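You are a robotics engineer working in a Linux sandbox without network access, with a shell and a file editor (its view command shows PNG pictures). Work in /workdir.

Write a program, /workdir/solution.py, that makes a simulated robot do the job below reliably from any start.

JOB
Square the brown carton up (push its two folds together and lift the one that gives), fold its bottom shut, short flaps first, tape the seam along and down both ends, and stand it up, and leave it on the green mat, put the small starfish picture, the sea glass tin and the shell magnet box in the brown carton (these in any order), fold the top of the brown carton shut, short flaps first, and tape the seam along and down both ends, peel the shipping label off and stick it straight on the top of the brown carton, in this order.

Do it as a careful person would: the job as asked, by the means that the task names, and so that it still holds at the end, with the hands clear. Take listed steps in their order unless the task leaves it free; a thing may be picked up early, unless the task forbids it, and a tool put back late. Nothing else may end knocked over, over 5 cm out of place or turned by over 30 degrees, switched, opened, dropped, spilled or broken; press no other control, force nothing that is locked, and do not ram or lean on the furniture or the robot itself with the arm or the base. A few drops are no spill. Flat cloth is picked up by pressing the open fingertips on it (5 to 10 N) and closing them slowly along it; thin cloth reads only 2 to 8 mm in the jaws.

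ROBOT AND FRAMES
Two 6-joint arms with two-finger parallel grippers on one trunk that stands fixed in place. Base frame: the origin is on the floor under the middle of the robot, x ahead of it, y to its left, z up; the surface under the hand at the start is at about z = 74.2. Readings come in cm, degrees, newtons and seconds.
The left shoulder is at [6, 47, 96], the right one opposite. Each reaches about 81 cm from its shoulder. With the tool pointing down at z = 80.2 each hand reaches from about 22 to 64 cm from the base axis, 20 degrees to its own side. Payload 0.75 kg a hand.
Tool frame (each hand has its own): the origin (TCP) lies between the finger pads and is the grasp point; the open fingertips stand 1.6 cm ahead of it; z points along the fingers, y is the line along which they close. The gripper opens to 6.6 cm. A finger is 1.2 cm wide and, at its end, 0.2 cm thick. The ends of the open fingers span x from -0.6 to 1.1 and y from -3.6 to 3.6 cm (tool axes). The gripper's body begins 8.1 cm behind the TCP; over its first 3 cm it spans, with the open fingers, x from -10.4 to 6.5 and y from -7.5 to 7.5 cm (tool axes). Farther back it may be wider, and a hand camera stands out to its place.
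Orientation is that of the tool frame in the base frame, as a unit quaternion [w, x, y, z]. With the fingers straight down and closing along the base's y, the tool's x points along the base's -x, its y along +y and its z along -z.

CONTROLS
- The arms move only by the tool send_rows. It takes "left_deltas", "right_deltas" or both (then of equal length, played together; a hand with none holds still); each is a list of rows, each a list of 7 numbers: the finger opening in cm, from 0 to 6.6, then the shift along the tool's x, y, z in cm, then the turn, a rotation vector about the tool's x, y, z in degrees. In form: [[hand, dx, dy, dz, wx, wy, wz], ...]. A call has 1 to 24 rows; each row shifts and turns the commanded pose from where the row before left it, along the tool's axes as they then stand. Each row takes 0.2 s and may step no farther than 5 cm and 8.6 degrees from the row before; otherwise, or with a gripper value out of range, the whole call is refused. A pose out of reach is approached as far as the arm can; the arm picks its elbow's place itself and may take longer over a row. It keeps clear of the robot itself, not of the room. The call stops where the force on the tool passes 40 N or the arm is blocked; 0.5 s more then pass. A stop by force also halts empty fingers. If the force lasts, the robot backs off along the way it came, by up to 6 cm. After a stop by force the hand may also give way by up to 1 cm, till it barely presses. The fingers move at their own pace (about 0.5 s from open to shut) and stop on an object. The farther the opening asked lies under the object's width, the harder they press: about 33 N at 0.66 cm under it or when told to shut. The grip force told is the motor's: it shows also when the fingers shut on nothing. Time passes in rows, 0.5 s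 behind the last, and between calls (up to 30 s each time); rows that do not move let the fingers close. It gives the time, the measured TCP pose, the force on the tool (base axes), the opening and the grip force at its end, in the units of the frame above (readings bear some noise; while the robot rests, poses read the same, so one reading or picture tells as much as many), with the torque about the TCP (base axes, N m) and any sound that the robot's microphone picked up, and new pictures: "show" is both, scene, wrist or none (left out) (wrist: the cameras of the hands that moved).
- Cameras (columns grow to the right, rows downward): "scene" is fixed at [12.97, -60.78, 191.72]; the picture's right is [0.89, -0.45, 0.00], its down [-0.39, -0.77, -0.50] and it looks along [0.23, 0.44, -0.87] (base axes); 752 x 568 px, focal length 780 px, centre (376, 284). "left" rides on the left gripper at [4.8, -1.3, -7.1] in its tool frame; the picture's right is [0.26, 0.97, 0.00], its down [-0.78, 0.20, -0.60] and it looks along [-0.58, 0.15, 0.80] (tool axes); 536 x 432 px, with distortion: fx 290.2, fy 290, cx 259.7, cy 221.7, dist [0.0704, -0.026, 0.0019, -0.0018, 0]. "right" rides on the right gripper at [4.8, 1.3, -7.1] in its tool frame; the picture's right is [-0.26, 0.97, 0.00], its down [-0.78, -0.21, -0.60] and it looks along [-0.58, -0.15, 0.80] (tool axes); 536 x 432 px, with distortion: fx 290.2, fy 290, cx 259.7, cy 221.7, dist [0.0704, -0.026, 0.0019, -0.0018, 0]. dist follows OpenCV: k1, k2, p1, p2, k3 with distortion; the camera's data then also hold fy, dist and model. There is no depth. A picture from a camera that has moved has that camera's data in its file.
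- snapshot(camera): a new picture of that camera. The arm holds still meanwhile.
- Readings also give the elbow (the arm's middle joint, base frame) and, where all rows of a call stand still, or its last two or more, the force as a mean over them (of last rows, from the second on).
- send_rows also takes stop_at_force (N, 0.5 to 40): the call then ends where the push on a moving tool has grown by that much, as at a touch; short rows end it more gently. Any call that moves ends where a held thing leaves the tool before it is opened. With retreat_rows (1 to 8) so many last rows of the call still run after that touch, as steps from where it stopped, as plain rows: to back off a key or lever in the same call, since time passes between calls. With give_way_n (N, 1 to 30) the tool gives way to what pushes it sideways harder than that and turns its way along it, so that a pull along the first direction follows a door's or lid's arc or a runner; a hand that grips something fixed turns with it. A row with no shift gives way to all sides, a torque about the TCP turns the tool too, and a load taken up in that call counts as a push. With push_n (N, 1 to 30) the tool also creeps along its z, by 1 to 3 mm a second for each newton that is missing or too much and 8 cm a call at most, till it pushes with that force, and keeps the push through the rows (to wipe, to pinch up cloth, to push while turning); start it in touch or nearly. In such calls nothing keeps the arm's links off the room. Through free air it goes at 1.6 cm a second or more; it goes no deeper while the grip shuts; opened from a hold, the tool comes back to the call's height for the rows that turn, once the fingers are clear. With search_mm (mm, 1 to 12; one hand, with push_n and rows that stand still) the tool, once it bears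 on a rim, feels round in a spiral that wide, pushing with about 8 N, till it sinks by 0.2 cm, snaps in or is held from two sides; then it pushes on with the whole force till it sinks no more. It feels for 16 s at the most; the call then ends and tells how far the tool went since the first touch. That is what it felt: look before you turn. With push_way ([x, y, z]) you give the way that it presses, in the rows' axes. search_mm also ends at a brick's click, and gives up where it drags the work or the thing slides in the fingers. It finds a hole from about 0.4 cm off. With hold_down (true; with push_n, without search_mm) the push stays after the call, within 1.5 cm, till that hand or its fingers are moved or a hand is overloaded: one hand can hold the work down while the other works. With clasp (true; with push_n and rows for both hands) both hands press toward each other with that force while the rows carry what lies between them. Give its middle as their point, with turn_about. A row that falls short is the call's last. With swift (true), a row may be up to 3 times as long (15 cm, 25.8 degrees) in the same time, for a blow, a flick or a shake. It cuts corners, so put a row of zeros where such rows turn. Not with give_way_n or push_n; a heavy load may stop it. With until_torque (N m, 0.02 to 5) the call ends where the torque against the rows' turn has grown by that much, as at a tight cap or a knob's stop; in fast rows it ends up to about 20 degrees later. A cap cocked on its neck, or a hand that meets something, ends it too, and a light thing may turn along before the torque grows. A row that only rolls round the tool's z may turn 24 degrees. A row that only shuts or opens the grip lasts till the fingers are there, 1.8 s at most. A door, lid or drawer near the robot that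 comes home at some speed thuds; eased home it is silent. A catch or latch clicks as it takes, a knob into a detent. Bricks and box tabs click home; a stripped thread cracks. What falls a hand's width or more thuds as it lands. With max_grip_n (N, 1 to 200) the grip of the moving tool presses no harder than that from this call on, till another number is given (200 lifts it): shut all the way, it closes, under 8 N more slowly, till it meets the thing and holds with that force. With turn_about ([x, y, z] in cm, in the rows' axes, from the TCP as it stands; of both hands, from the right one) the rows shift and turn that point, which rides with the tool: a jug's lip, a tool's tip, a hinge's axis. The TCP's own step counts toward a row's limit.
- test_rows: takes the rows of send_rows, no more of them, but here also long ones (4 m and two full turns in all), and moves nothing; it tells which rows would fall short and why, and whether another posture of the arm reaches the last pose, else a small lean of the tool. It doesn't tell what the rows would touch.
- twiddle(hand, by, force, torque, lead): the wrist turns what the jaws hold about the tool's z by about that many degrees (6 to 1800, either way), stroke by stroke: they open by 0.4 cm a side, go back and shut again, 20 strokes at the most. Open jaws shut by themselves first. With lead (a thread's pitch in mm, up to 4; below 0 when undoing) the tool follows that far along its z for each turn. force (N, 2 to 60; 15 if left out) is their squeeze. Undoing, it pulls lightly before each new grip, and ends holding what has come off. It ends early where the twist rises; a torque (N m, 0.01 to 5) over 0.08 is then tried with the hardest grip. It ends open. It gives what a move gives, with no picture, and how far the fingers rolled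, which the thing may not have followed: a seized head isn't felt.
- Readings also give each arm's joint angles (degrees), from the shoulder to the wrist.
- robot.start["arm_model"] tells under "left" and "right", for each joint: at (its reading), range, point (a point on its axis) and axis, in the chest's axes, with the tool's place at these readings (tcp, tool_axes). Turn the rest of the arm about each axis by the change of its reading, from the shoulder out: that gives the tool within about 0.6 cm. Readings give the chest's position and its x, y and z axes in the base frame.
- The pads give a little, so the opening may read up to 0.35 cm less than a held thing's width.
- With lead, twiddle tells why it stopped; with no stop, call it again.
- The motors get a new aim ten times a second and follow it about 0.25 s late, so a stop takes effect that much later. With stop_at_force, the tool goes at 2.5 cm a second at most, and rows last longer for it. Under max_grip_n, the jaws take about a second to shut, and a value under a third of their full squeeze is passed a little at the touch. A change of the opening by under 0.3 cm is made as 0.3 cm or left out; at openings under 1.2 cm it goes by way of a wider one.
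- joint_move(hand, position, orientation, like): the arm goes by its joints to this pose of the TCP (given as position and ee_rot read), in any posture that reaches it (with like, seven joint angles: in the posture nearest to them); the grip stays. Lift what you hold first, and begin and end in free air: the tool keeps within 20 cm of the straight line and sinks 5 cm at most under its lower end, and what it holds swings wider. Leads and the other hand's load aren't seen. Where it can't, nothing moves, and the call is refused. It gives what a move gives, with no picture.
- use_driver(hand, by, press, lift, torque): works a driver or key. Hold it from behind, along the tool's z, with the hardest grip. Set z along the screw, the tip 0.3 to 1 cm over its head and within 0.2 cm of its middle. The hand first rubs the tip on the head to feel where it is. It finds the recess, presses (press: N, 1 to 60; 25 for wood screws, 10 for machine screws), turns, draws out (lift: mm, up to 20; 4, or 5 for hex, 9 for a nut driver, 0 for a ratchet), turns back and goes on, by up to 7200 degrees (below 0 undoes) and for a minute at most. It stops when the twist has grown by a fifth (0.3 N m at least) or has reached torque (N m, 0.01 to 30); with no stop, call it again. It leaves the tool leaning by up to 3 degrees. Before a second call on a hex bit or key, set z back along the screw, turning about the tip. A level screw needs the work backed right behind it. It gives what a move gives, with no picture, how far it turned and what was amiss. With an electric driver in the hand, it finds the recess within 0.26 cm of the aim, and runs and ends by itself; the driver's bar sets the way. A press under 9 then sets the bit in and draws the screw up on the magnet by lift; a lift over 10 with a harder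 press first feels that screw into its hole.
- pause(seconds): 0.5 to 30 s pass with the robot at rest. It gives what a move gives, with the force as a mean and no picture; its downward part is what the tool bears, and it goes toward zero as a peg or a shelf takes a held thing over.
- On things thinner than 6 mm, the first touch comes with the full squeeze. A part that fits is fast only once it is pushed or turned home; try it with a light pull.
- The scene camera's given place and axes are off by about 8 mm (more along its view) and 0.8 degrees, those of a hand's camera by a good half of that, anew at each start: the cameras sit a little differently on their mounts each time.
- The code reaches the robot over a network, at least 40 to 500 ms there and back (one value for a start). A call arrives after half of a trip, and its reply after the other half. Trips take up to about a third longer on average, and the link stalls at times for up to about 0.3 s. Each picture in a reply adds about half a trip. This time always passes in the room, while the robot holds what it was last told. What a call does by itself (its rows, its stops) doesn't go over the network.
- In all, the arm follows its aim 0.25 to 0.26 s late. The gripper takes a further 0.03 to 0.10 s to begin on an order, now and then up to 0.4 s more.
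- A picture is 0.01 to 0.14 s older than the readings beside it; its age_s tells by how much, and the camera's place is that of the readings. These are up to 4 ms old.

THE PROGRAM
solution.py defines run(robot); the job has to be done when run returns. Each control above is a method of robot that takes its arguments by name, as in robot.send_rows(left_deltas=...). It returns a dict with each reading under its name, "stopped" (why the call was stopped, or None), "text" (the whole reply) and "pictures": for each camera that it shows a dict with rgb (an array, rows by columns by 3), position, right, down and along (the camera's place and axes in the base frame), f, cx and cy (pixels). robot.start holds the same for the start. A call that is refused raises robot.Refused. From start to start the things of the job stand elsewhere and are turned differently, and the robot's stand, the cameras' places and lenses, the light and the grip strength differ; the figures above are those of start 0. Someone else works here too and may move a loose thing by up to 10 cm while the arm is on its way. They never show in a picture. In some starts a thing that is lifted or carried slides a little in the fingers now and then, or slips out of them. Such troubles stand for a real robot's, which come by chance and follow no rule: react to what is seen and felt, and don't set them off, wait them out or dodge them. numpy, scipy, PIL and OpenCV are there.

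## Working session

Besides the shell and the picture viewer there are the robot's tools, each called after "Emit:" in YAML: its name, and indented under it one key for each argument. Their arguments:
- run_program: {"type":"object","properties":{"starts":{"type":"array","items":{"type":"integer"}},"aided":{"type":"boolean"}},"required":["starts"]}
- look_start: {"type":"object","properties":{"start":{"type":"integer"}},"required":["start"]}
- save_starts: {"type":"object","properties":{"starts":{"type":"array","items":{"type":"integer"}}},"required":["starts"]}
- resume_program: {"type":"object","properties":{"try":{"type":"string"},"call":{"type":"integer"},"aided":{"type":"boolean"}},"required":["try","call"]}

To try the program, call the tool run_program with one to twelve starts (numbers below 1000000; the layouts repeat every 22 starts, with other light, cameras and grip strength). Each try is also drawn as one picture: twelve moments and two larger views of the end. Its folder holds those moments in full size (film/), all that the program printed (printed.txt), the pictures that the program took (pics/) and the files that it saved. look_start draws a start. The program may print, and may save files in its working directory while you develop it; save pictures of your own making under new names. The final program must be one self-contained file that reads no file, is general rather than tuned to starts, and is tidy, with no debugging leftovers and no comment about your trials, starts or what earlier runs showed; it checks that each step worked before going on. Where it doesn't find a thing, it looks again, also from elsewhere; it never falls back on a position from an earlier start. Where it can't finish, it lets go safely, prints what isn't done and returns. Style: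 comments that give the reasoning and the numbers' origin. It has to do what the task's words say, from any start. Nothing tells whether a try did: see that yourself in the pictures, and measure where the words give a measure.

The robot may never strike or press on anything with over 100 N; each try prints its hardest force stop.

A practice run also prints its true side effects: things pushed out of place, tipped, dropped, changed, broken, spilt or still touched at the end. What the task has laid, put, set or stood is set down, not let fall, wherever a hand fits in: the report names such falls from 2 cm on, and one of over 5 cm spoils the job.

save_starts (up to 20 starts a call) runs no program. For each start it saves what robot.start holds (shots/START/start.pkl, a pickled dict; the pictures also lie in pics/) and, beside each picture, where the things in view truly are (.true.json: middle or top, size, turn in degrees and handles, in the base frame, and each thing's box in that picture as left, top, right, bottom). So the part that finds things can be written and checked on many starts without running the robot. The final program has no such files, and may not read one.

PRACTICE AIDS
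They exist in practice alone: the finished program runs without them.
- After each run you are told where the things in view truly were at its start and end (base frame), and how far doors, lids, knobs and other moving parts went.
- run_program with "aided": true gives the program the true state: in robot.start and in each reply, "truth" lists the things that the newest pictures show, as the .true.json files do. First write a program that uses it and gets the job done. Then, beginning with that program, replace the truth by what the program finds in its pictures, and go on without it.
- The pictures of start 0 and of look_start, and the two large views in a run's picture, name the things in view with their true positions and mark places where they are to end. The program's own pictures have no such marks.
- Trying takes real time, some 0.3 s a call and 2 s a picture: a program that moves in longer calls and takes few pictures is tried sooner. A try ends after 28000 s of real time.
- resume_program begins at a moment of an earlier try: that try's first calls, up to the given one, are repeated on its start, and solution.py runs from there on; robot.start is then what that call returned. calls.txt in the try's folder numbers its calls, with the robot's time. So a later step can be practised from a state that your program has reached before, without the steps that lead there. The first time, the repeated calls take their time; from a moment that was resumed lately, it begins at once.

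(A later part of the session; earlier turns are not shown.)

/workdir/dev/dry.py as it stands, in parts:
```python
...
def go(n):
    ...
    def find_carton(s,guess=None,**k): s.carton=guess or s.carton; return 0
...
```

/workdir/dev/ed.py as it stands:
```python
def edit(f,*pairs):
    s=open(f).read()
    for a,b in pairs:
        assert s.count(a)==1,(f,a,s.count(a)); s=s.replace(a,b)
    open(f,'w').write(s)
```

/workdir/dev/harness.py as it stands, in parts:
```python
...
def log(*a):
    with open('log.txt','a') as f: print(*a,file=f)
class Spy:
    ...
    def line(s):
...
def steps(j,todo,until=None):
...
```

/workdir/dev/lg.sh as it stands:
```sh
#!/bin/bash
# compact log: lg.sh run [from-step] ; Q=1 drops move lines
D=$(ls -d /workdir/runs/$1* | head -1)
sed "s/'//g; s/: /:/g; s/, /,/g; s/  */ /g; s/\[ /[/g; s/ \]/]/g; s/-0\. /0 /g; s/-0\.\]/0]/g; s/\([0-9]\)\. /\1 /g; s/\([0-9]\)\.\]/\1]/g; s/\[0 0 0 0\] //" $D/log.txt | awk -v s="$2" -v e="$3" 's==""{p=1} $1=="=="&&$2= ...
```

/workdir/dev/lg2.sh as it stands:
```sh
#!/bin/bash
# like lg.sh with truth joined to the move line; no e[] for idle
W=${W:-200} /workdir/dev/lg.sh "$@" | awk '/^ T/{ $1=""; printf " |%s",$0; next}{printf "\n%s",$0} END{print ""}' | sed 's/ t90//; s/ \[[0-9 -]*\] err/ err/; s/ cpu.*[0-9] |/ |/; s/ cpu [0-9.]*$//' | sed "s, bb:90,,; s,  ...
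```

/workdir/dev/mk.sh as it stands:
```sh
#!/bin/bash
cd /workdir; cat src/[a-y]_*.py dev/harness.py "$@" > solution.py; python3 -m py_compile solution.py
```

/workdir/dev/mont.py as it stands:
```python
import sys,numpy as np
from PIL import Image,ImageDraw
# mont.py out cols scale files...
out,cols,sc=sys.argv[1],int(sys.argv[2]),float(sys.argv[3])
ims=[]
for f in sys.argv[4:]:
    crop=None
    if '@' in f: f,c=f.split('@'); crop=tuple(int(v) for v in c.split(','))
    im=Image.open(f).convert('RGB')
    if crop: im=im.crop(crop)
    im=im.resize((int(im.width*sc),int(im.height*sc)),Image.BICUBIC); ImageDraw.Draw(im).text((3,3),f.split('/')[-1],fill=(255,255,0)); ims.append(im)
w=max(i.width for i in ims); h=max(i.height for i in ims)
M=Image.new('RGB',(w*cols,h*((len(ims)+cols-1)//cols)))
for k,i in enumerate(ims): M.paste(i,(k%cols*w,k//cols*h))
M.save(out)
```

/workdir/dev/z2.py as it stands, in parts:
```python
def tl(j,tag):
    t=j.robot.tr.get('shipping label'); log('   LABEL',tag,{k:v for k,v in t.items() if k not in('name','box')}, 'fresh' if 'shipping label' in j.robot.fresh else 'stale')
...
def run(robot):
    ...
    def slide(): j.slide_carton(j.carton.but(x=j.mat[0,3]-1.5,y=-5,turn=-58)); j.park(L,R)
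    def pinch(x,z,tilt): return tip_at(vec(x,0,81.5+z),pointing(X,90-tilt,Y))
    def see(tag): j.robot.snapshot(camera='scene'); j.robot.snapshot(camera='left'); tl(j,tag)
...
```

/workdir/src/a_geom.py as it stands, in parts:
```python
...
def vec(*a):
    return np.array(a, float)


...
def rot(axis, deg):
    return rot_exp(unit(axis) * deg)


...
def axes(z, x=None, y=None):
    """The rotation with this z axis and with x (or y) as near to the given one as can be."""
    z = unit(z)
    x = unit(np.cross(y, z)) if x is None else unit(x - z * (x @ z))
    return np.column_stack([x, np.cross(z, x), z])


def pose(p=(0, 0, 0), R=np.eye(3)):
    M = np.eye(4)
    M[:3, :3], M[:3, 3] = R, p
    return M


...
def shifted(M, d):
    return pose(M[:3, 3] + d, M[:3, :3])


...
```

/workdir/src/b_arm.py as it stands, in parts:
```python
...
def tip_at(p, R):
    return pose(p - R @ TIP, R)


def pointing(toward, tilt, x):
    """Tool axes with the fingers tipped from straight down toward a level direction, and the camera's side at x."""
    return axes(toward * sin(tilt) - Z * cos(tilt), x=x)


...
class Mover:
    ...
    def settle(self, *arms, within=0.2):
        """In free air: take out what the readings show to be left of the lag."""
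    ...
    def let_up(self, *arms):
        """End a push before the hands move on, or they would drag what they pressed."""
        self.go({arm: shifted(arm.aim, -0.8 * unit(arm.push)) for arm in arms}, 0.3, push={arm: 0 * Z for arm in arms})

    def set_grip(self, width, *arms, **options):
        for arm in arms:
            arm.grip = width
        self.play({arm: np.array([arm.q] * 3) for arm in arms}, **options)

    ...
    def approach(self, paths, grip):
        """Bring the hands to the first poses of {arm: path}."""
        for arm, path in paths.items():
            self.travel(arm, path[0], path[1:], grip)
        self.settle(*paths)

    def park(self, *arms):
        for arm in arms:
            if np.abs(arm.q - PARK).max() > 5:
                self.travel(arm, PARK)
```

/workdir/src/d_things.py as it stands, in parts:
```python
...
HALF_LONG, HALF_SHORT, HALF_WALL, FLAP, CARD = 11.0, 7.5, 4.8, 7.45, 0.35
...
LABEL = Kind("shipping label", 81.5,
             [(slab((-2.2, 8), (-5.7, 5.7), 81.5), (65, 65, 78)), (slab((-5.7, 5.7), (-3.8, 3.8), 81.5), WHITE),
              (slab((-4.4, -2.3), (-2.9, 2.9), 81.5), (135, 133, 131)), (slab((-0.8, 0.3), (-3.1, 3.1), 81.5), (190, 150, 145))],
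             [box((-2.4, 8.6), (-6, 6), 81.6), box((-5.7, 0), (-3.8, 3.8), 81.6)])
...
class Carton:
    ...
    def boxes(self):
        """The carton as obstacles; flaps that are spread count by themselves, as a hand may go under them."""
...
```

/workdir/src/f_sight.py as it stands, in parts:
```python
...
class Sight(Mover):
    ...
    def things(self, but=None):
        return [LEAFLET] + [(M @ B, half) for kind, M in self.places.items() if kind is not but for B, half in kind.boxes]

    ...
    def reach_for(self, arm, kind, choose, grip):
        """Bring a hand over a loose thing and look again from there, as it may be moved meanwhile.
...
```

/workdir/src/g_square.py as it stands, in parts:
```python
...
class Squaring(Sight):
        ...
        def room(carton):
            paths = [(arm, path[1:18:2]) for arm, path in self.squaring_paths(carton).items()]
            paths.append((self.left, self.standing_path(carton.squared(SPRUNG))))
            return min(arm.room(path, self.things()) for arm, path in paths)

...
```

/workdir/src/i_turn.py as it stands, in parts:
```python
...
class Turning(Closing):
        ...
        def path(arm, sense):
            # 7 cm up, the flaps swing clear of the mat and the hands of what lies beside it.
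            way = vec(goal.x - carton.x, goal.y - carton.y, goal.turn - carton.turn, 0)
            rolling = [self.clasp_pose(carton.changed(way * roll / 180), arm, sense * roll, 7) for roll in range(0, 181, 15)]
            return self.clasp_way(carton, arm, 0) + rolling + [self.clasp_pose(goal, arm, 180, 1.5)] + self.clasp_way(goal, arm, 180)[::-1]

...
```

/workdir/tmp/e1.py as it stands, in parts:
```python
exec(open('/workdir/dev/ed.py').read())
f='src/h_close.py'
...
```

```bash
cd /workdir; grep -v "^    T" runs/068*/log.txt | cut -c1-220; ls runs/068*/pics | grep png | tr '\n' ' '
```

```text
resumed /workdir/runs/066_start15/ck_624.pkl take 0.0
== take call 624 t 1396
   spot shipping label 0.84 [58.4 25.7] 34 err [ 0.4 -0.2] 0
   LABEL before {'centre': [58.0, 25.9, 81.5], 'size': [7.6, 11.4, 0.0], 'yaw': -56.0, 'tilt': 0, 'foot_top_z': [81.4, 81.6]} fresh
633  l[52.3 21.5 82.9] e[0.1 0.  0.6] F[-3  4  6] g3
637  l[55.1 23.1 82.2] e[ 0.  -0.3  0.7] F[-4  5 19] g3
   LABEL open {'centre': [58.0, 25.9, 81.5], 'size': [7.6, 11.4, 0.0], 'yaw': -56.0, 'tilt': 0, 'foot_top_z': [81.4, 81.6]} fresh
643 STOP stopped in row 1 (left hand): the arm was blocked (hand on something outside); the commanded pose is now the measured one
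643  l[55.1 23.1 82.2] e[ 0.  -0.3  0.7] F[-4  1  4] g0.05
    ~~~~~~~~~~^^^^^^^^^^^^^^^^^^^^
  File "solution.py", line 451, in set_grip
    self.play({arm: np.array([arm.q] * 3) for arm in arms}, **options)
    ~~~~~~~~~^^^^^^^^^^^^^^^^^^^^^^^^^^^^^^^^^^^^^^^^^^^^^^^^^^^^^^^^^
  File "solution.py", line 390, in play
    raise (Shortfall if "blocked" in stopped else Trouble)("the arm was stopped: " + stopped)
<run_path>.Shortfall: the arm was stopped: stopped in row 1 (left hand): the arm was blocked (hand on something outside); the commanded pose is now the measured one

701_left.png 702_scene.png 703_left.png 712_scene.png 713_left.png 
```

```bash
cd /workdir; P=runs/068_start15/pics; python3 dev/mont.py tmp/m.png 2 1.1 $P/701_left.png $P/713_left.png $P/702_scene.png@0,150,500,560 $P/712_scene.png@0,150,500,560
```

```text
(no output)
```

View /workdir/tmp/m.png

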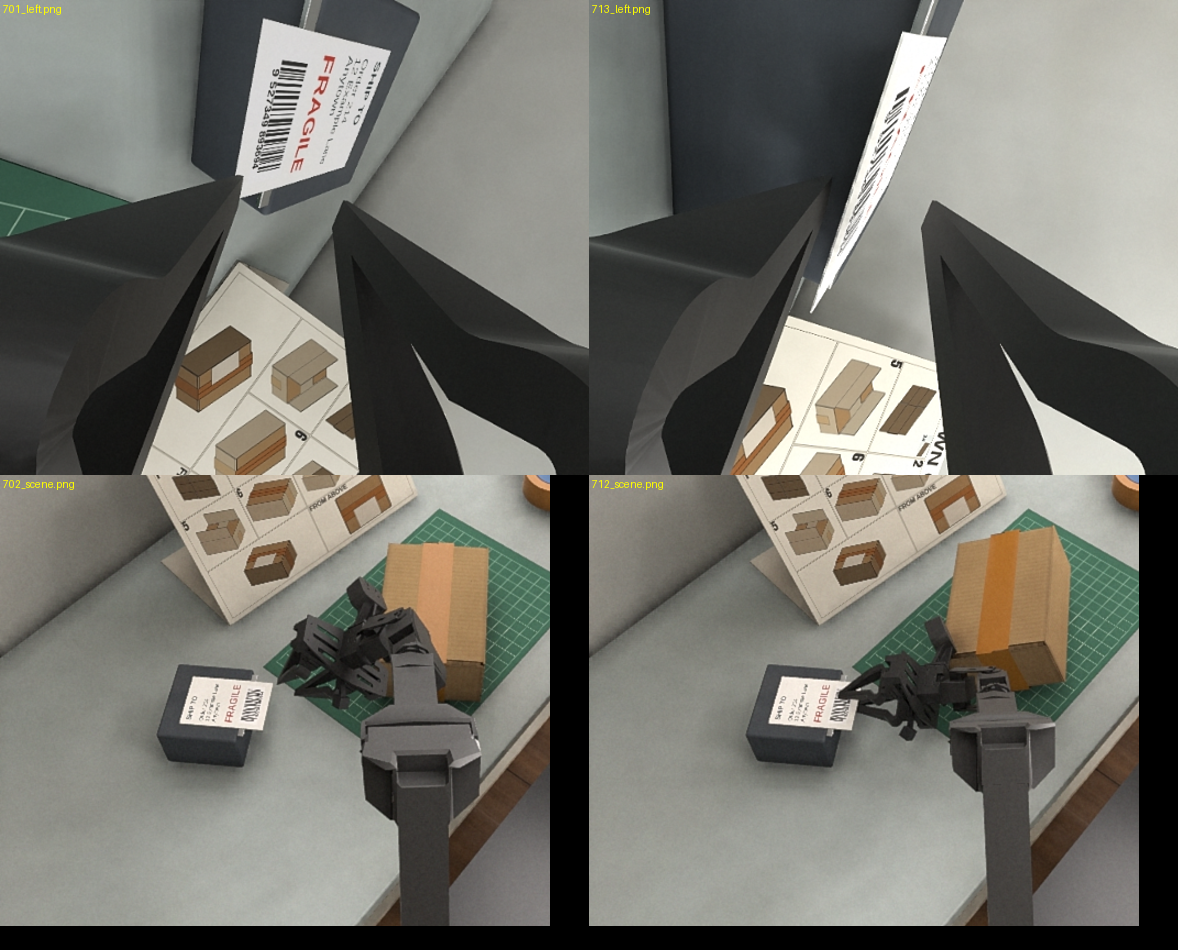

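```bash
cd /workdir; python3 - <<'EOF'
s=open('dev/z2.py').read()
a=s.index('    def pinch(')
s=s[:a]+'''    def pinch(x,z,tilt,yaw,s): return tip_at(vec(x,0,81.5+z),rot(Y,tilt)@rot(Z,yaw)@axes(X,x=s*Y))
    def see(tag): j.robot.snapshot(camera='scene'); j.robot.snapshot(camera='left'); tl(j,tag)
    def take():
        def way(M,*k): return [M@pinch(x,z,t,*k) for x,z,t in((-9,5,40),(-7.5,0.8,15),(-4,0,15))]
        M=j.places[LABEL]; boxes=j.things(but=LABEL)+j.carton.boxes()
        j.k=max([(yaw,s) for yaw in(0,-15,15,-30,30,-45,45) for s in(1,-1)],key=lambda k:min(2,L.room(way(M,*k),boxes))); log(j.k,L.room(way(M,*j.k),boxes))
        j.path=j.reach_for(L,LABEL,lambda M:way(M,*j.k),3)
        j.go({L:j.path[1]},1); j.settle(L); j.go({L:j.path[2]},0.6); j.settle(L); see('open')
        j.set_grip(0,L,max_grip_n=200); see('shut')
    def peel():
        M=j.places[LABEL]
        for x,z,t in((-3.8,1,25),(-3,2.5,35),(-2,4,35),(-0.5,6,35),(1,8,35),(2,10,35),(2,13,25)):
            j.go({L:M@pinch(x,z,t,*j.k)},0.4); see('peel %s'%z)
    steps(j,[('look2',slide),('take',take),('peel',peel)])
'''
open('dev/z2.py','w').write(s)
EOF
dev/mk.sh dev/z2.py; CKP=066,624 M=20 C=5 timeout 200 python3 dev/dry.py 15; cat tmp/log.txt | head -5
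```

```text
15 0s cpu == end call 654 t 540 take.l:24/-1.4 peel.l:20/-0.6
resumed /workdir/runs/066_start15/ck_624.pkl take 0.0
== take call 624 t 1396
(-15, -1) 3.028624044027731
627  l[51.8 21.7 82.3] e[0. 0. 0.] F[1 1 0] g3
628  l[54.7 23.7 81.5] e[0. 0. 0.] F[1 1 0] g3
```

Emit:
resume_program:
  try: "066_start15"
  call: 624
  aided: true

```text
start 15: the program ran to its end; ended at 1492 s after 55 calls; force stops 0; side effects: none; picture: runs/069_start15/film.png
truly, at the start (base frame, cm): brown carton middle [44.1, -5.3, 74.4], turned -108.0 degrees; green mat top [47.8, -6.5, 74.2], turned -90.0 degrees; small starfish picture middle [44.9, 22.7, 75.6], turned -11.0 degrees; brown carton inside top [40.1, -4.0, 82.0], turned -108.0 degrees; sea glass tin middle [34.0, 24.7, 75.8], turned -68.0 degrees; shell magnet box middle [43.9, 32.1, 75.6], turned 165.0 degrees; shipping label middle [58.0, 25.9, 81.5], turned -56.0 degrees; brown carton front bottom flap middle [35.9, -2.6, 74.4], turned to 0.0 degrees (shut 90.0, open 0.0); brown carton left bottom flap middle [37.3, 0.6, 75.0], turned to 0.0 degrees (shut 90.0, open 0.0); brown carton back bottom flap middle [31.3, -16.9, 75.3], turned to 0.0 degrees (shut 90.0, open 0.0); brown carton left wall middle [45.2, -1.9, 75.0], turned to 2.0 degrees (shut 90.0, open 0.0); brown carton back wall middle [39.5, -19.5, 75.3], turned to 178.0 degrees (shut 90.0, open 0.0); brown carton front top flap middle [52.3, -7.9, 74.4], turned to 0.0 degrees (shut 90.0, open 0.0); brown carton left top flap middle [53.0, -4.4, 75.0], turned to 0.0 degrees (shut 90.0, open 0.0); brown carton back top flap middle [47.7, -22.2, 75.3], turned to 0.0 degrees (shut 90.0, open 0.0); label feeder middle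 [60.1, 27.3, 77.7], turned -56.0 degrees
truly, at the end (base frame, cm): brown carton middle [52.0, -0.5, 79.2], turned -55.0 degrees; shipping label middle [58.0, 25.9, 81.5], turned -56.0 degrees; label feeder middle [60.1, 27.3, 77.7], turned -56.0 degrees; blue tape gun middle [45.9, -45.7, 76.9], turned 1.0 degrees; brown carton left top flap middle [41.6, 1.1, 83.6], turned to 90.0 degrees (shut 90.0, open 0.0)
truly, parts that move: brown carton front bottom flap turns from 90 (shut) to 0 (open) degrees: 0 at the start, 0 to 0 on the way, 0 at the end; brown carton left bottom flap turns from 90 (shut) to 0 (open) degrees: 0 at the start, 0 to 0 on the way, 0 at the end; brown carton back bottom flap turns from 90 (shut) to 0 (open) degrees: 0 at the start, 0 to 0 on the way, 0 at the end; brown carton left wall turns from 90 (shut) to 0 (open) degrees: 2 at the start, 2 to 89 on the way, 89 at the end; brown carton back wall turns from 90 (shut) to 0 (open) degrees: 178 at the start, 91 to 178 on the way, 91 at the end; brown carton front top flap turns from 90 (shut) to 0 (open) degrees: 0 at the start, 0 to 90.3 on the way, 90.3 at the end; brown carton left top flap turns from 90 (shut) to 0 (open) degrees: 0 at the start, 0 to 90 on the way, 90 at the end; brown carton back top flap turns from 90 (shut) to 0 (open) degrees: 0 at the start, 0 to 89.9 on the way, 89.9 at the end
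```

```bash
cd /workdir; grep -v "^    T" runs/069*/log.txt | cut -c1-220; P=runs/069_start15/pics; python3 dev/mont.py tmp/m.png 5 0.55 $(ls $P/*left.png | tail -9) $P/$(ls $P | grep left.png | head -1) $(for f in $(ls $P/*scene.png); do echo $f@50,150,586,582; done)
```

```text
resumed /workdir/runs/066_start15/ck_624.pkl take 0.0
== take call 624 t 1396
(-15, -1) 3.028624044027731
   spot shipping label none 0.56
   spot shipping label 0.61 [57.8 25.4] 35 err [-0.2 -0.5] 1
   spot shipping label 0.79 [58.1 25.8] 35 err [ 0.1 -0.1] 1
   spot shipping label none 0.58
   spot shipping label 0.61 [57.8 25.4] 34 err [-0.2 -0.5] 0
   spot shipping label 0.78 [58.1 25.8] 35 err [ 0.1 -0.1] 1
   spot shipping label none 0.61
   spot shipping label none 0.60
   spot shipping label 0.78 [58.2 25.7] 35 err [ 0.2 -0.2] 1
   spot shipping label none 0.60
   spot shipping label none 0.58
   spot shipping label 0.79 [58.1 25.8] 35 err [ 0.1 -0.1] 1
   spot shipping label none 0.61
   spot shipping label none 0.60
   spot shipping label 0.78 [58.1 25.8] 35 err [ 0.1 -0.1] 1
    ~^^
  File "solution.py", line 1782, in take
    j.path=j.reach_for(L,LABEL,lambda M:way(M,*j.k),3)
           ~~~~~~~~~~~^^^^^^^^^^^^^^^^^^^^^^^^^^^^^^^^
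  File "solution.py", line 1054, in reach_for
    raise Trouble("the %s could not be made out from close by" % kind.name)
<run_path>.Trouble: the shipping label could not be made out from close by
ls: cannot access 'runs/069_start15/pics/*scene.png': No such file or directory
```

View /workdir/tmp/m.png

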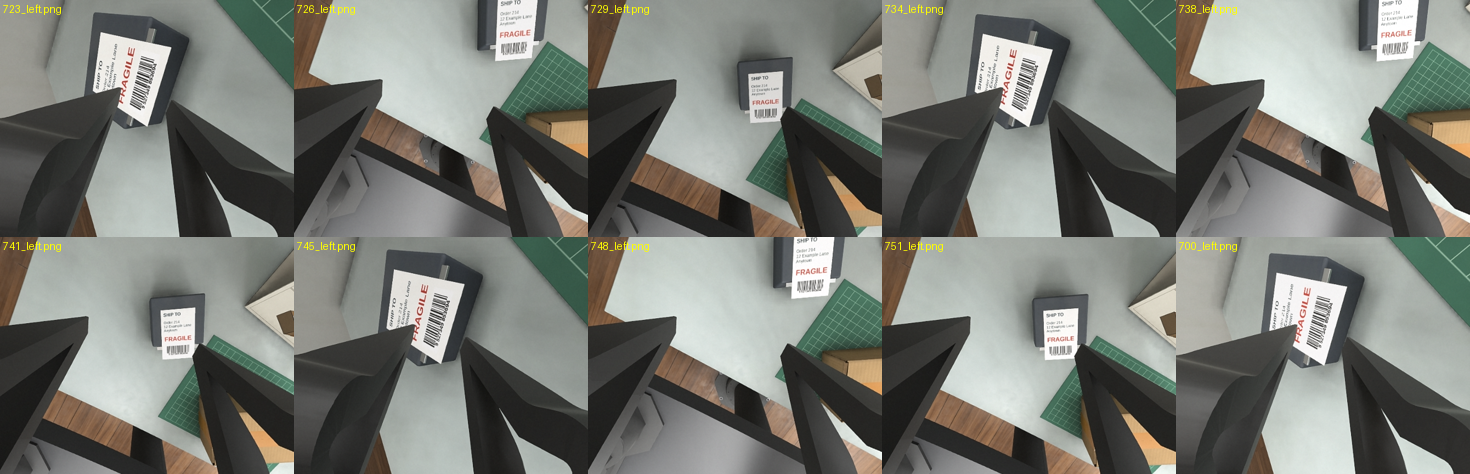

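```bash
cd /workdir; python3 - <<'EOF'
exec(open('/workdir/dev/ed.py').read())
edit('dev/z2.py',("[M@pinch(x,z,t,*k) for x,z,t in((-9,5,40),(-7.5,0.8,15),(-4,0,15))]","[M@pinch(-6,9,55,*k)@pose(-2*X)]+[M@pinch(x,z,t,*k) for x,z,t in((-7.5,0.8,15),(-4,0,15))]"),
("way(M,*j.k),3)\n","way(M,*j.k),6.6); L.grip=3; j.go({L:j.path[1]@pose((0,0,-2))},1.5)\n"))
EOF
dev/mk.sh dev/z2.py; CKP=066,624 M=20 C=5 timeout 200 python3 dev/dry.py 15; cat tmp/log.txt | head -5
```

```text
15 0s cpu == end call 656 t 538 take.l:24/-1.4 peel.l:26/-0.6
resumed /workdir/runs/066_start15/ck_624.pkl take 0.0
== take call 624 t 1396
(-15, -1) 3.028624044027731
628  l[49.9 21.1 82.8] e[0. 0. 0.] F[1 1 0] g3
629  l[51.8 21.7 82.3] e[0. 0. 0.] F[1 1 0] g3
```

Emit:
resume_program:
  try: "066_start15"
  call: 624
  aided: true

```text
start 15: the program ran to its end; ended at 1441 s after 39 calls; force stops 0; side effects: order label is still touched; picture: runs/070_start15/film.png
truly, at the start (base frame, cm): brown carton middle [44.1, -5.3, 74.4], turned -108.0 degrees; green mat top [47.8, -6.5, 74.2], turned -90.0 degrees; small starfish picture middle [44.9, 22.7, 75.6], turned -11.0 degrees; brown carton inside top [40.1, -4.0, 82.0], turned -108.0 degrees; sea glass tin middle [34.0, 24.7, 75.8], turned -68.0 degrees; shell magnet box middle [43.9, 32.1, 75.6], turned 165.0 degrees; shipping label middle [58.0, 25.9, 81.5], turned -56.0 degrees; brown carton front bottom flap middle [35.9, -2.6, 74.4], turned to 0.0 degrees (shut 90.0, open 0.0); brown carton left bottom flap middle [37.3, 0.6, 75.0], turned to 0.0 degrees (shut 90.0, open 0.0); brown carton back bottom flap middle [31.3, -16.9, 75.3], turned to 0.0 degrees (shut 90.0, open 0.0); brown carton left wall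 middle [45.2, -1.9, 75.0], turned to 2.0 degrees (shut 90.0, open 0.0); brown carton back wall middle [39.5, -19.5, 75.3], turned to 178.0 degrees (shut 90.0, open 0.0); brown carton front top flap middle [52.3, -7.9, 74.4], turned to 0.0 degrees (shut 90.0, open 0.0); brown carton left top flap middle [53.0, -4.4, 75.0], turned to 0.0 degrees (shut 90.0, open 0.0); brown carton back top flap middle [47.7, -22.2, 75.3], turned to 0.0 degrees (shut 90.0, open 0.0); label feeder middle [60.1, 27.3, 77.7], turned -56.0 degrees
truly, at the end (base frame, cm): brown carton middle [52.0, -0.5, 79.2], turned -55.0 degrees; shipping label middle [62.1, 28.9, 91.5], turned -55.0 degrees; label feeder middle [60.1, 27.3, 77.7], turned -56.0 degrees; brown carton left top flap middle [41.6, 1.1, 83.6], turned to 90.0 degrees (shut 90.0, open 0.0); brown carton front top flap middle [48.9, -2.7, 84.0], turned to 90.3 degrees (shut 90.0, open 0.0); brown carton left wall middle [39.4, 4.2, 79.2], turned to 89.0 degrees (shut 90.0, open 0.0); brown carton back top flap middle [42.7, -7.3, 84.0], turned to 89.9 degrees (shut 90.0, open 0.0); brown carton right top flap middle [49.9, -11.1, 83.6], turned to 90.0 degrees (shut 90.0, open 0.0); carton leaflet middle [79.5, -8.7, 87.3], turned -96.0 degrees; brown carton back wall middle [39.5, -9.4, 79.2], turned to 91.0 degrees (shut 90.0, open 0.0); blue tape gun middle [45.9, -45.7, 76.9], turned 1.0 degrees
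truly, parts that move: brown carton front bottom flap turns from 90 (shut) to 0 (open) degrees: 0 at the start, 0 to 0 on the way, 0 at the end; brown carton left bottom flap turns from 90 (shut) to 0 (open) degrees: 0 at the start, 0 to 0 on the way, 0 at the end; brown carton back bottom flap turns from 90 (shut) to 0 (open) degrees: 0 at the start, 0 to 0 on the way, 0 at the end; brown carton left wall turns from 90 (shut) to 0 (open) degrees: 2 at the start, 2 to 89 on the way, 89 at the end; brown carton back wall turns from 90 (shut) to 0 (open) degrees: 178 at the start, 91 to 178 on the way, 91 at the end; brown carton front top flap turns from 90 (shut) to 0 (open) degrees: 0 at the start, 0 to 90.3 on the way, 90.3 at the end; brown carton left top flap turns from 90 (shut) to 0 (open) degrees: 0 at the start, 0 to 90 on the way, 90 at the end; brown carton back top flap turns from 90 (shut) to 0 (open) degrees: 0 at the start, 0 to 89.9 on the way, 89.9 at the end
```

```bash
cd /workdir; grep -v "^    T" runs/070*/log.txt | cut -c1-220; P=runs/070_start15/pics; python3 dev/mont.py tmp/m.png 5 0.55 $(ls $P/*left.png | tail -9) $P/$(ls $P | grep left.png | head -1) $(for f in $(ls $P/*scene.png); do echo $f@50,150,586,568; done)
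```

```text
resumed /workdir/runs/066_start15/ck_624.pkl take 0.0
== take call 624 t 1396
(-15, -1) 3.028624044027731
   spot shipping label 0.87 [58.  25.8] 35 err [ 0.  -0.1] 1
631  l[50.2 20.7 82.8] e[ 0.2 -0.1 -0. ] F[-2  2  1] g3.6
632  l[51.9 21.3 82.2] e[ 0.  -0.2 -0.1] F[-2  2  2] g3
636  l[54.6 23.5 81.9] e[-0.1  0.   0.4] F[-2  1  2] g3
   LABEL open {'centre': [58.0, 25.9, 81.5], 'size': [7.6, 11.4, 0.0], 'yaw': -56.0, 'tilt': 0, 'foot_top_z': [81.4, 81.6]} fresh
640  l[55.  23.4 81.9] e[ 0.2 -0.   0.4] F[-9  4 14] g0.02
   LABEL shut {'centre': [58.0, 25.9, 81.9], 'size': [7.6, 11.4, 0.0], 'yaw': -56.0, 'tilt': 0, 'foot_top_z': [81.5, 82.4]} fresh
== peel call 642 t 1420
643  l[55.1 23.4 82.4] e[ 0.1 -0.1 -0.1] F[ 6 -4 -2] g0.02
   LABEL peel 1 {'centre': [58.1, 26.0, 82.3], 'size': [7.6, 11.4, 0.0], 'yaw': -56.0, 'tilt': 0, 'foot_top_z': [81.5, 83.1]} fresh
646  l[55.6 24.  83.6] e[-0.  -0.  -0.4] F[ 0 -1 -2] g0.02
   LABEL peel 2.5 {'centre': [58.5, 26.5, 83.1], 'size': [7.6, 11.4, 0.0], 'yaw': -56.0, 'tilt': 13, 'foot_top_z': [81.5, 84.6]} fresh
649  l[56.4 24.6 85. ] e[-0.   0.  -0.5] F[ 0 -1 -2] g0
   LABEL peel 4 {'centre': [59.2, 27.0, 83.8], 'size': [7.6, 11.4, 0.0], 'yaw': -56.0, 'tilt': 24, 'foot_top_z': [81.5, 86.1]} fresh
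652  l[57.6 25.4 87.1] e[-0.  -0.  -0.4] F[ 0 -1 -2] g0
   LABEL peel 6 {'centre': [60.0, 27.5, 84.8], 'size': [7.6, 11.4, 0.0], 'yaw': -56.0, 'tilt': 37, 'foot_top_z': [81.5, 88.1]} fresh
655  l[58.9 26.2 89. ] e[ 0.1 -0.1 -0.5] F[ 0  0 -2] g0
   LABEL peel 8 {'centre': [60.9, 28.0, 86.2], 'size': [7.6, 11.4, 0.0], 'yaw': -56.0, 'tilt': 47, 'foot_top_z': [82.2, 90.1]} fresh
658  l[59.7 26.8 91. ] e[ 0.1 -0.1 -0.5] F[-1  0 -1] g0
   LABEL peel 10 {'centre': [61.7, 28.6, 88.1], 'size': [7.6, 11.4, 0.0], 'yaw': -56.0, 'tilt': 47, 'foot_top_z': [84.1, 92.1]} fresh
661  l[59.9 26.8 94.1] e[ 0.2 -0.1 -0.4] F[ 4 -2 -1] g0
   LABEL peel 13 {'centre': [62.1, 28.9, 91.5], 'size': [7.6, 11.4, 0.0], 'yaw': -55.0, 'tilt': 39, 'foot_top_z': [88.2, 94.8]} fresh
== end call 663 t 1440
```

View /workdir/tmp/m.png

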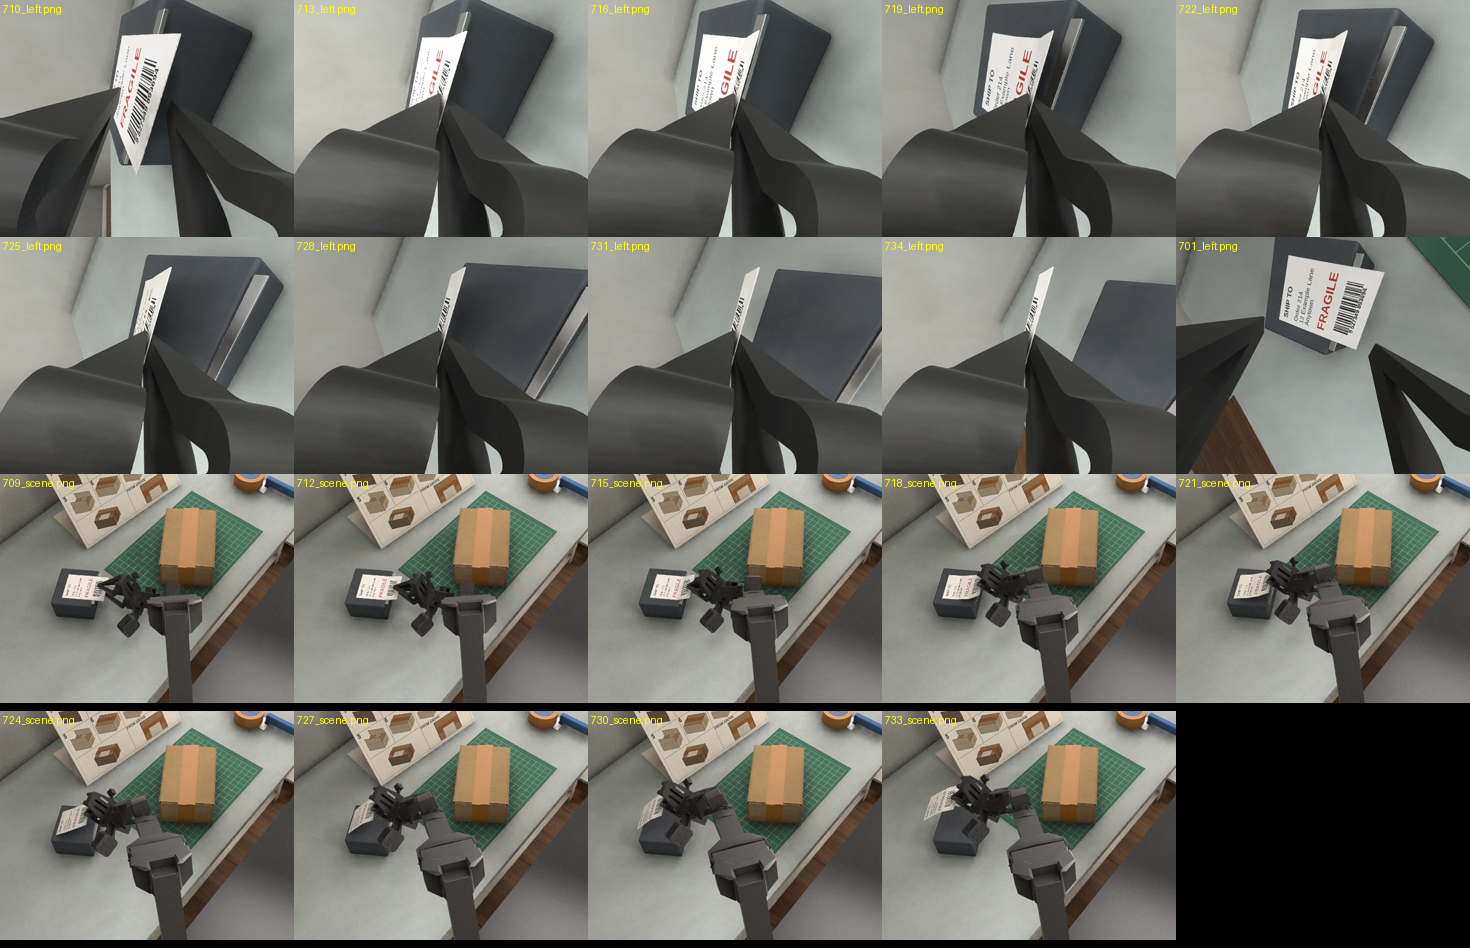

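```bash
cd /workdir; python3 - <<'EOF'
s=open('dev/z2.py').read().replace("'066'","'070'")
a=s.index('    steps(j,')
s=s[:a]+'''    def top(): return shifted(j.carton.rim,(CARD/2-81.5)*Z)
    def see2(tag): j.robot.snapshot(camera='scene'); j.robot.snapshot(camera='right'); tl(j,tag); j.robot.line()
    def rp(x,y,z): return top()@tip_at(vec(x,y,81.5+z),pointing(-X,40,X))
    def lay():
        way=lambda:[top()@pinch(x,z,t,*j.k) for x,z,t in((-1.9,9,25),(-1.9,5.9,25),(-2.8,4.3,25),(-3.5,2.7,25),(-3.9,1.3,23),(-4.1,0.6,22))]
        L.load=np.array([(0,0,5,5),(0,0,9,5.)]); j.approach({L:way(),R:[rp(12,0,6),rp(4,0,0)]},0); j.find_carton(); L.load=np.zeros((0,4))
        for k,P in enumerate(way()):
            j.go({L:P},0.4)
            if k==0: j.settle(L)
            see2('lay %d'%k)
    def press():
        j.go({R:rp(4.3,0,2)},1); j.settle(R); j.go({R:rp(4.3,0,0)},0.5,push={R:-5*Z}); see2('pressed')
        j.go({R:rp(0.5,0,0)},0.5); see2('rubbed')
    def release():
        L.grip=1.5; j.go({L:top()@pinch(-4.1,1.3,22,*j.k)},0.25); see2('open')
        for x,z in((-5,1.3),(-6,1.3),(-8,1.6),(-11,4)): j.go({L:top()@pinch(x,z,22,*j.k)},0.4); see2('out %s'%x)
        j.park(L); j.go({R:rp(-5.3,0,0)},0.5); see2('rub'); j.let_up(R); j.go({R:rp(12,0,6)}); see2('done')
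    steps(j,[('look2',slide),('take',take),('peel',peel),('end',lay),('press',press),('release',release)])
'''
open('dev/z2.py','w').write(s)
EOF
dev/mk.sh dev/z2.py; CKP=070,663 M=30 C=5 timeout 200 python3 dev/dry.py 15
```

```text
15 1s cpu == end call 719 t 606 press.r:7/6.8 release.r:6/6.5
```

Emit:
resume_program:
  try: "070_start15"
  call: 663
  aided: true

```text
start 15: the program ran to its end; ended at 1520 s after 64 calls; force stops 0; side effects: none; picture: runs/071_start15/film.png
truly, at the start (base frame, cm): brown carton middle [44.1, -5.3, 74.4], turned -108.0 degrees; green mat top [47.8, -6.5, 74.2], turned -90.0 degrees; small starfish picture middle [44.9, 22.7, 75.6], turned -11.0 degrees; brown carton inside top [40.1, -4.0, 82.0], turned -108.0 degrees; sea glass tin middle [34.0, 24.7, 75.8], turned -68.0 degrees; shell magnet box middle [43.9, 32.1, 75.6], turned 165.0 degrees; shipping label middle [58.0, 25.9, 81.5], turned -56.0 degrees; brown carton front bottom flap middle [35.9, -2.6, 74.4], turned to 0.0 degrees (shut 90.0, open 0.0); brown carton left bottom flap middle [37.3, 0.6, 75.0], turned to 0.0 degrees (shut 90.0, open 0.0); brown carton back bottom flap middle [31.3, -16.9, 75.3], turned to 0.0 degrees (shut 90.0, open 0.0); brown carton left wall middle [45.2, -1.9, 75.0], turned to 2.0 degrees (shut 90.0, open 0.0); brown carton back wall middle [39.5, -19.5, 75.3], turned to 178.0 degrees (shut 90.0, open 0.0); brown carton front top flap middle [52.3, -7.9, 74.4], turned to 0.0 degrees (shut 90.0, open 0.0); brown carton left top flap middle [53.0, -4.4, 75.0], turned to 0.0 degrees (shut 90.0, open 0.0); brown carton back top flap middle [47.7, -22.2, 75.3], turned to 0.0 degrees (shut 90.0, open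 0.0); label feeder middle [60.1, 27.3, 77.7], turned -56.0 degrees
truly, at the end (base frame, cm): brown carton middle [51.0, 1.2, 79.2], turned -56.0 degrees; shipping label middle [44.8, -3.4, 84.3], turned -146.0 degrees; brown carton right top flap middle [48.8, -9.3, 83.6], turned to 89.9 degrees (shut 90.0, open 0.0); brown carton right wall middle [51.0, -12.4, 79.2], turned to 89.0 degrees (shut 90.0, open 0.0); brown carton back top flap middle [41.6, -5.5, 84.0], turned to 89.9 degrees (shut 90.0, open 0.0); brown carton front top flap middle [47.9, -0.9, 84.0], turned to 90.2 degrees (shut 90.0, open 0.0); brown carton back wall middle [38.5, -7.6, 79.2], turned to 91.0 degrees (shut 90.0, open 0.0); brown carton left top flap middle [40.6, 2.9, 83.6], turned to 89.9 degrees (shut 90.0, open 0.0); carton leaflet middle [79.5, -8.7, 87.3], turned -96.0 degrees; brown carton left wall middle [38.4, 6.0, 79.2], turned to 89.0 degrees (shut 90.0, open 0.0); blue tape gun middle [45.9, -45.7, 76.9], turned 1.0 degrees
truly, parts that move: brown carton front bottom flap turns from 90 (shut) to 0 (open) degrees: 0 at the start, 0 to 0 on the way, 0 at the end; brown carton left bottom flap turns from 90 (shut) to 0 (open) degrees: 0 at the start, 0 to 0 on the way, 0 at the end; brown carton back bottom flap turns from 90 (shut) to 0 (open) degrees: 0 at the start, 0 to 0 on the way, 0 at the end; brown carton left wall turns from 90 (shut) to 0 (open) degrees: 2 at the start, 2 to 89 on the way, 89 at the end; brown carton back wall turns from 90 (shut) to 0 (open) degrees: 178 at the start, 91 to 178 on the way, 91 at the end; brown carton front top flap turns from 90 (shut) to 0 (open) degrees: 0 at the start, 0 to 90.3 on the way, 90.2 at the end; brown carton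 left top flap turns from 90 (shut) to 0 (open) degrees: 0 at the start, 0 to 90 on the way, 89.9 at the end; brown carton back top flap turns from 90 (shut) to 0 (open) degrees: 0 at the start, 0 to 90 on the way, 89.9 at the end
```

```bash
cd /workdir; dev/lg2.sh 071 | sed 's/ bt:90//; s/ ft:90//; s/ lt:90//; s/ rt:90//; s/size:.7.6,11.4,0.0.,//' | cut -c1-170; P=runs/071_start15/pics; python3 dev/mont.py tmp/m.png 5 0.55 $(ls $P/*right.png)
```

```text
resumed /workdir/runs/070_start15/ck_663.pkl end 0.8
== end call 663 t 1441
 carton [45.9 -5.5] turn -55.3 skew 90 err [0.1 -0.6] turn -0.3 skew 1 (stale) agree 0.97 misfit 2654 |
676 l[45 -3.8 93.3] e[0.2 0.2 0.2] F[1 -1 0] g0
 LABEL lay 0 {centre:[46.5,-6.1,90.5],yaw:-146.0,tilt:40,foot_top_z:[87.1,93.9]} fresh | C[52.0,-0.5,79.2] y-55
681 l[45 -4.2 90.2] e[0.1 -0.2 0.1] F[0 0 2] g0
 LABEL lay 1 {centre:[46.6,-6.3,87.6],yaw:-146.0,tilt:39,foot_top_z:[84.3,91.0]} fresh
684 l[44.4 -3.5 88.6] e[0 -0.2 0.1] F[0 -1 1] g0
 LABEL lay 2 {centre:[46.4,-5.9,86.7],yaw:-146.0,tilt:28,foot_top_z:[84.2,89.3]} fresh
687 l[44.1 -2.8 86.9] e[0.1 -0.2 0.1] F[0 0 1] g0
 LABEL lay 3 {centre:[46.2,-5.6,85.9],yaw:-146.0,tilt:18,foot_top_z:[84.2,87.7]} fresh
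690 l[43.8 -2.5 85.5] e[0.1 -0.2 0.1] F[0 -1 1] g0
 LABEL lay 4 {centre:[46.1,-5.4,85.2],yaw:-146.0,tilt:6,foot_top_z:[84.2,86.2]} fresh
693 l[43.7 -2.4 85] e[0.1 -0.2 0.2] F[-2 0 4] g0.02 | C[52.1,-0.5,79.2] y-56
 LABEL lay 5 {centre:[46.0,-5.3,84.9],yaw:-146.0,tilt:1,foot_top_z:[84.2,85.7]} fresh
== press call 695 t 1480
696 r[48.6 -9.2 86.1] e[0.2 -0.1 0] F[7 3 0] g0
698 r[48.3 -9.1 84.6] e[-0.1 0 0.4] F[-3 -5 9] g0
 LABEL pressed {centre:[46.0,-5.3,84.9],yaw:-146.0,tilt:1,foot_top_z:[84.2,85.6]} fresh |
701 r[46.6 -6.2 84.6] e[0.3 -0.2 0.5] F[5 0 3] g0
 LABEL rubbed {centre:[46.0,-5.3,84.9],yaw:-146.0,tilt:1,foot_top_z:[84.2,85.6]} fresh
== release call 703 t 1490
704 l[43.6 -2.3 85.4] e[0 -0.1 -0.1] F[3 -4 -2] g1.5
 LABEL open {centre:[45.8,-5.1,84.8],yaw:-146.0,tilt:1,foot_top_z:[84.2,85.4]} fresh
707 l[43.1 -1.8 85.4] e[0 -0.3 0] F[3 -3 0] g1.5
 LABEL out -5 {centre:[45.8,-5.1,84.7],yaw:-146.0,tilt:0,foot_top_z:[84.2,85.1]} fresh
710 l[42.6 -0.9 85.4] e[0.1 -0.3 -0.1] F[3 -3 -1] g1.5
 LABEL out -6 {centre:[45.7,-5.0,84.7],yaw:-146.0,tilt:0,foot_top_z:[84.2,85.1]} fresh
713 l[41.4 0.8 85.4] e[0 -0.2 -0.4] F[3 -3 -3] g1.5
 LABEL out -8 {centre:[45.7,-5.0,84.5],yaw:-146.0,tilt:0,foot_top_z:[84.2,84.9]} fresh | C[51.9,-0.3,79.2] y-56
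716 l[39.6 3.3 87.7] e[-0.1 -0.2 -0.4] F[1 -2 -1] g1.5
 LABEL out -11 {centre:[45.7,-5.0,84.4],yaw:-146.0,tilt:0,foot_top_z:[84.2,84.6]} fresh | C[51.9,-0.3,79.2] y-56
721 r[43 -1.1 84.8] e[0.1 0.1 0.6] F[-4 -4 0] g0 | C[51.0,1.2,79.2] y-56
 LABEL rub {centre:[44.8,-3.4,84.3],yaw:-146.0,tilt:1,foot_top_z:[84.2,84.3]} fresh | C[51.0,1.2,79.2] y-56
724 r[42.9 -1 85.3] e[-0.1 0.2 0.3] F[-1 -1 -1] g0
725 r[52.8 -15.3 90.4] e[0.1 0.1 0.2] F[-7 -2 0] g0
 LABEL done {centre:[44.8,-3.4,84.3],yaw:-146.0,tilt:1,foot_top_z:[84.2,84.3]} fresh | C[51.0,1.2,79.2] y-56
== end call 727 t 1519
```

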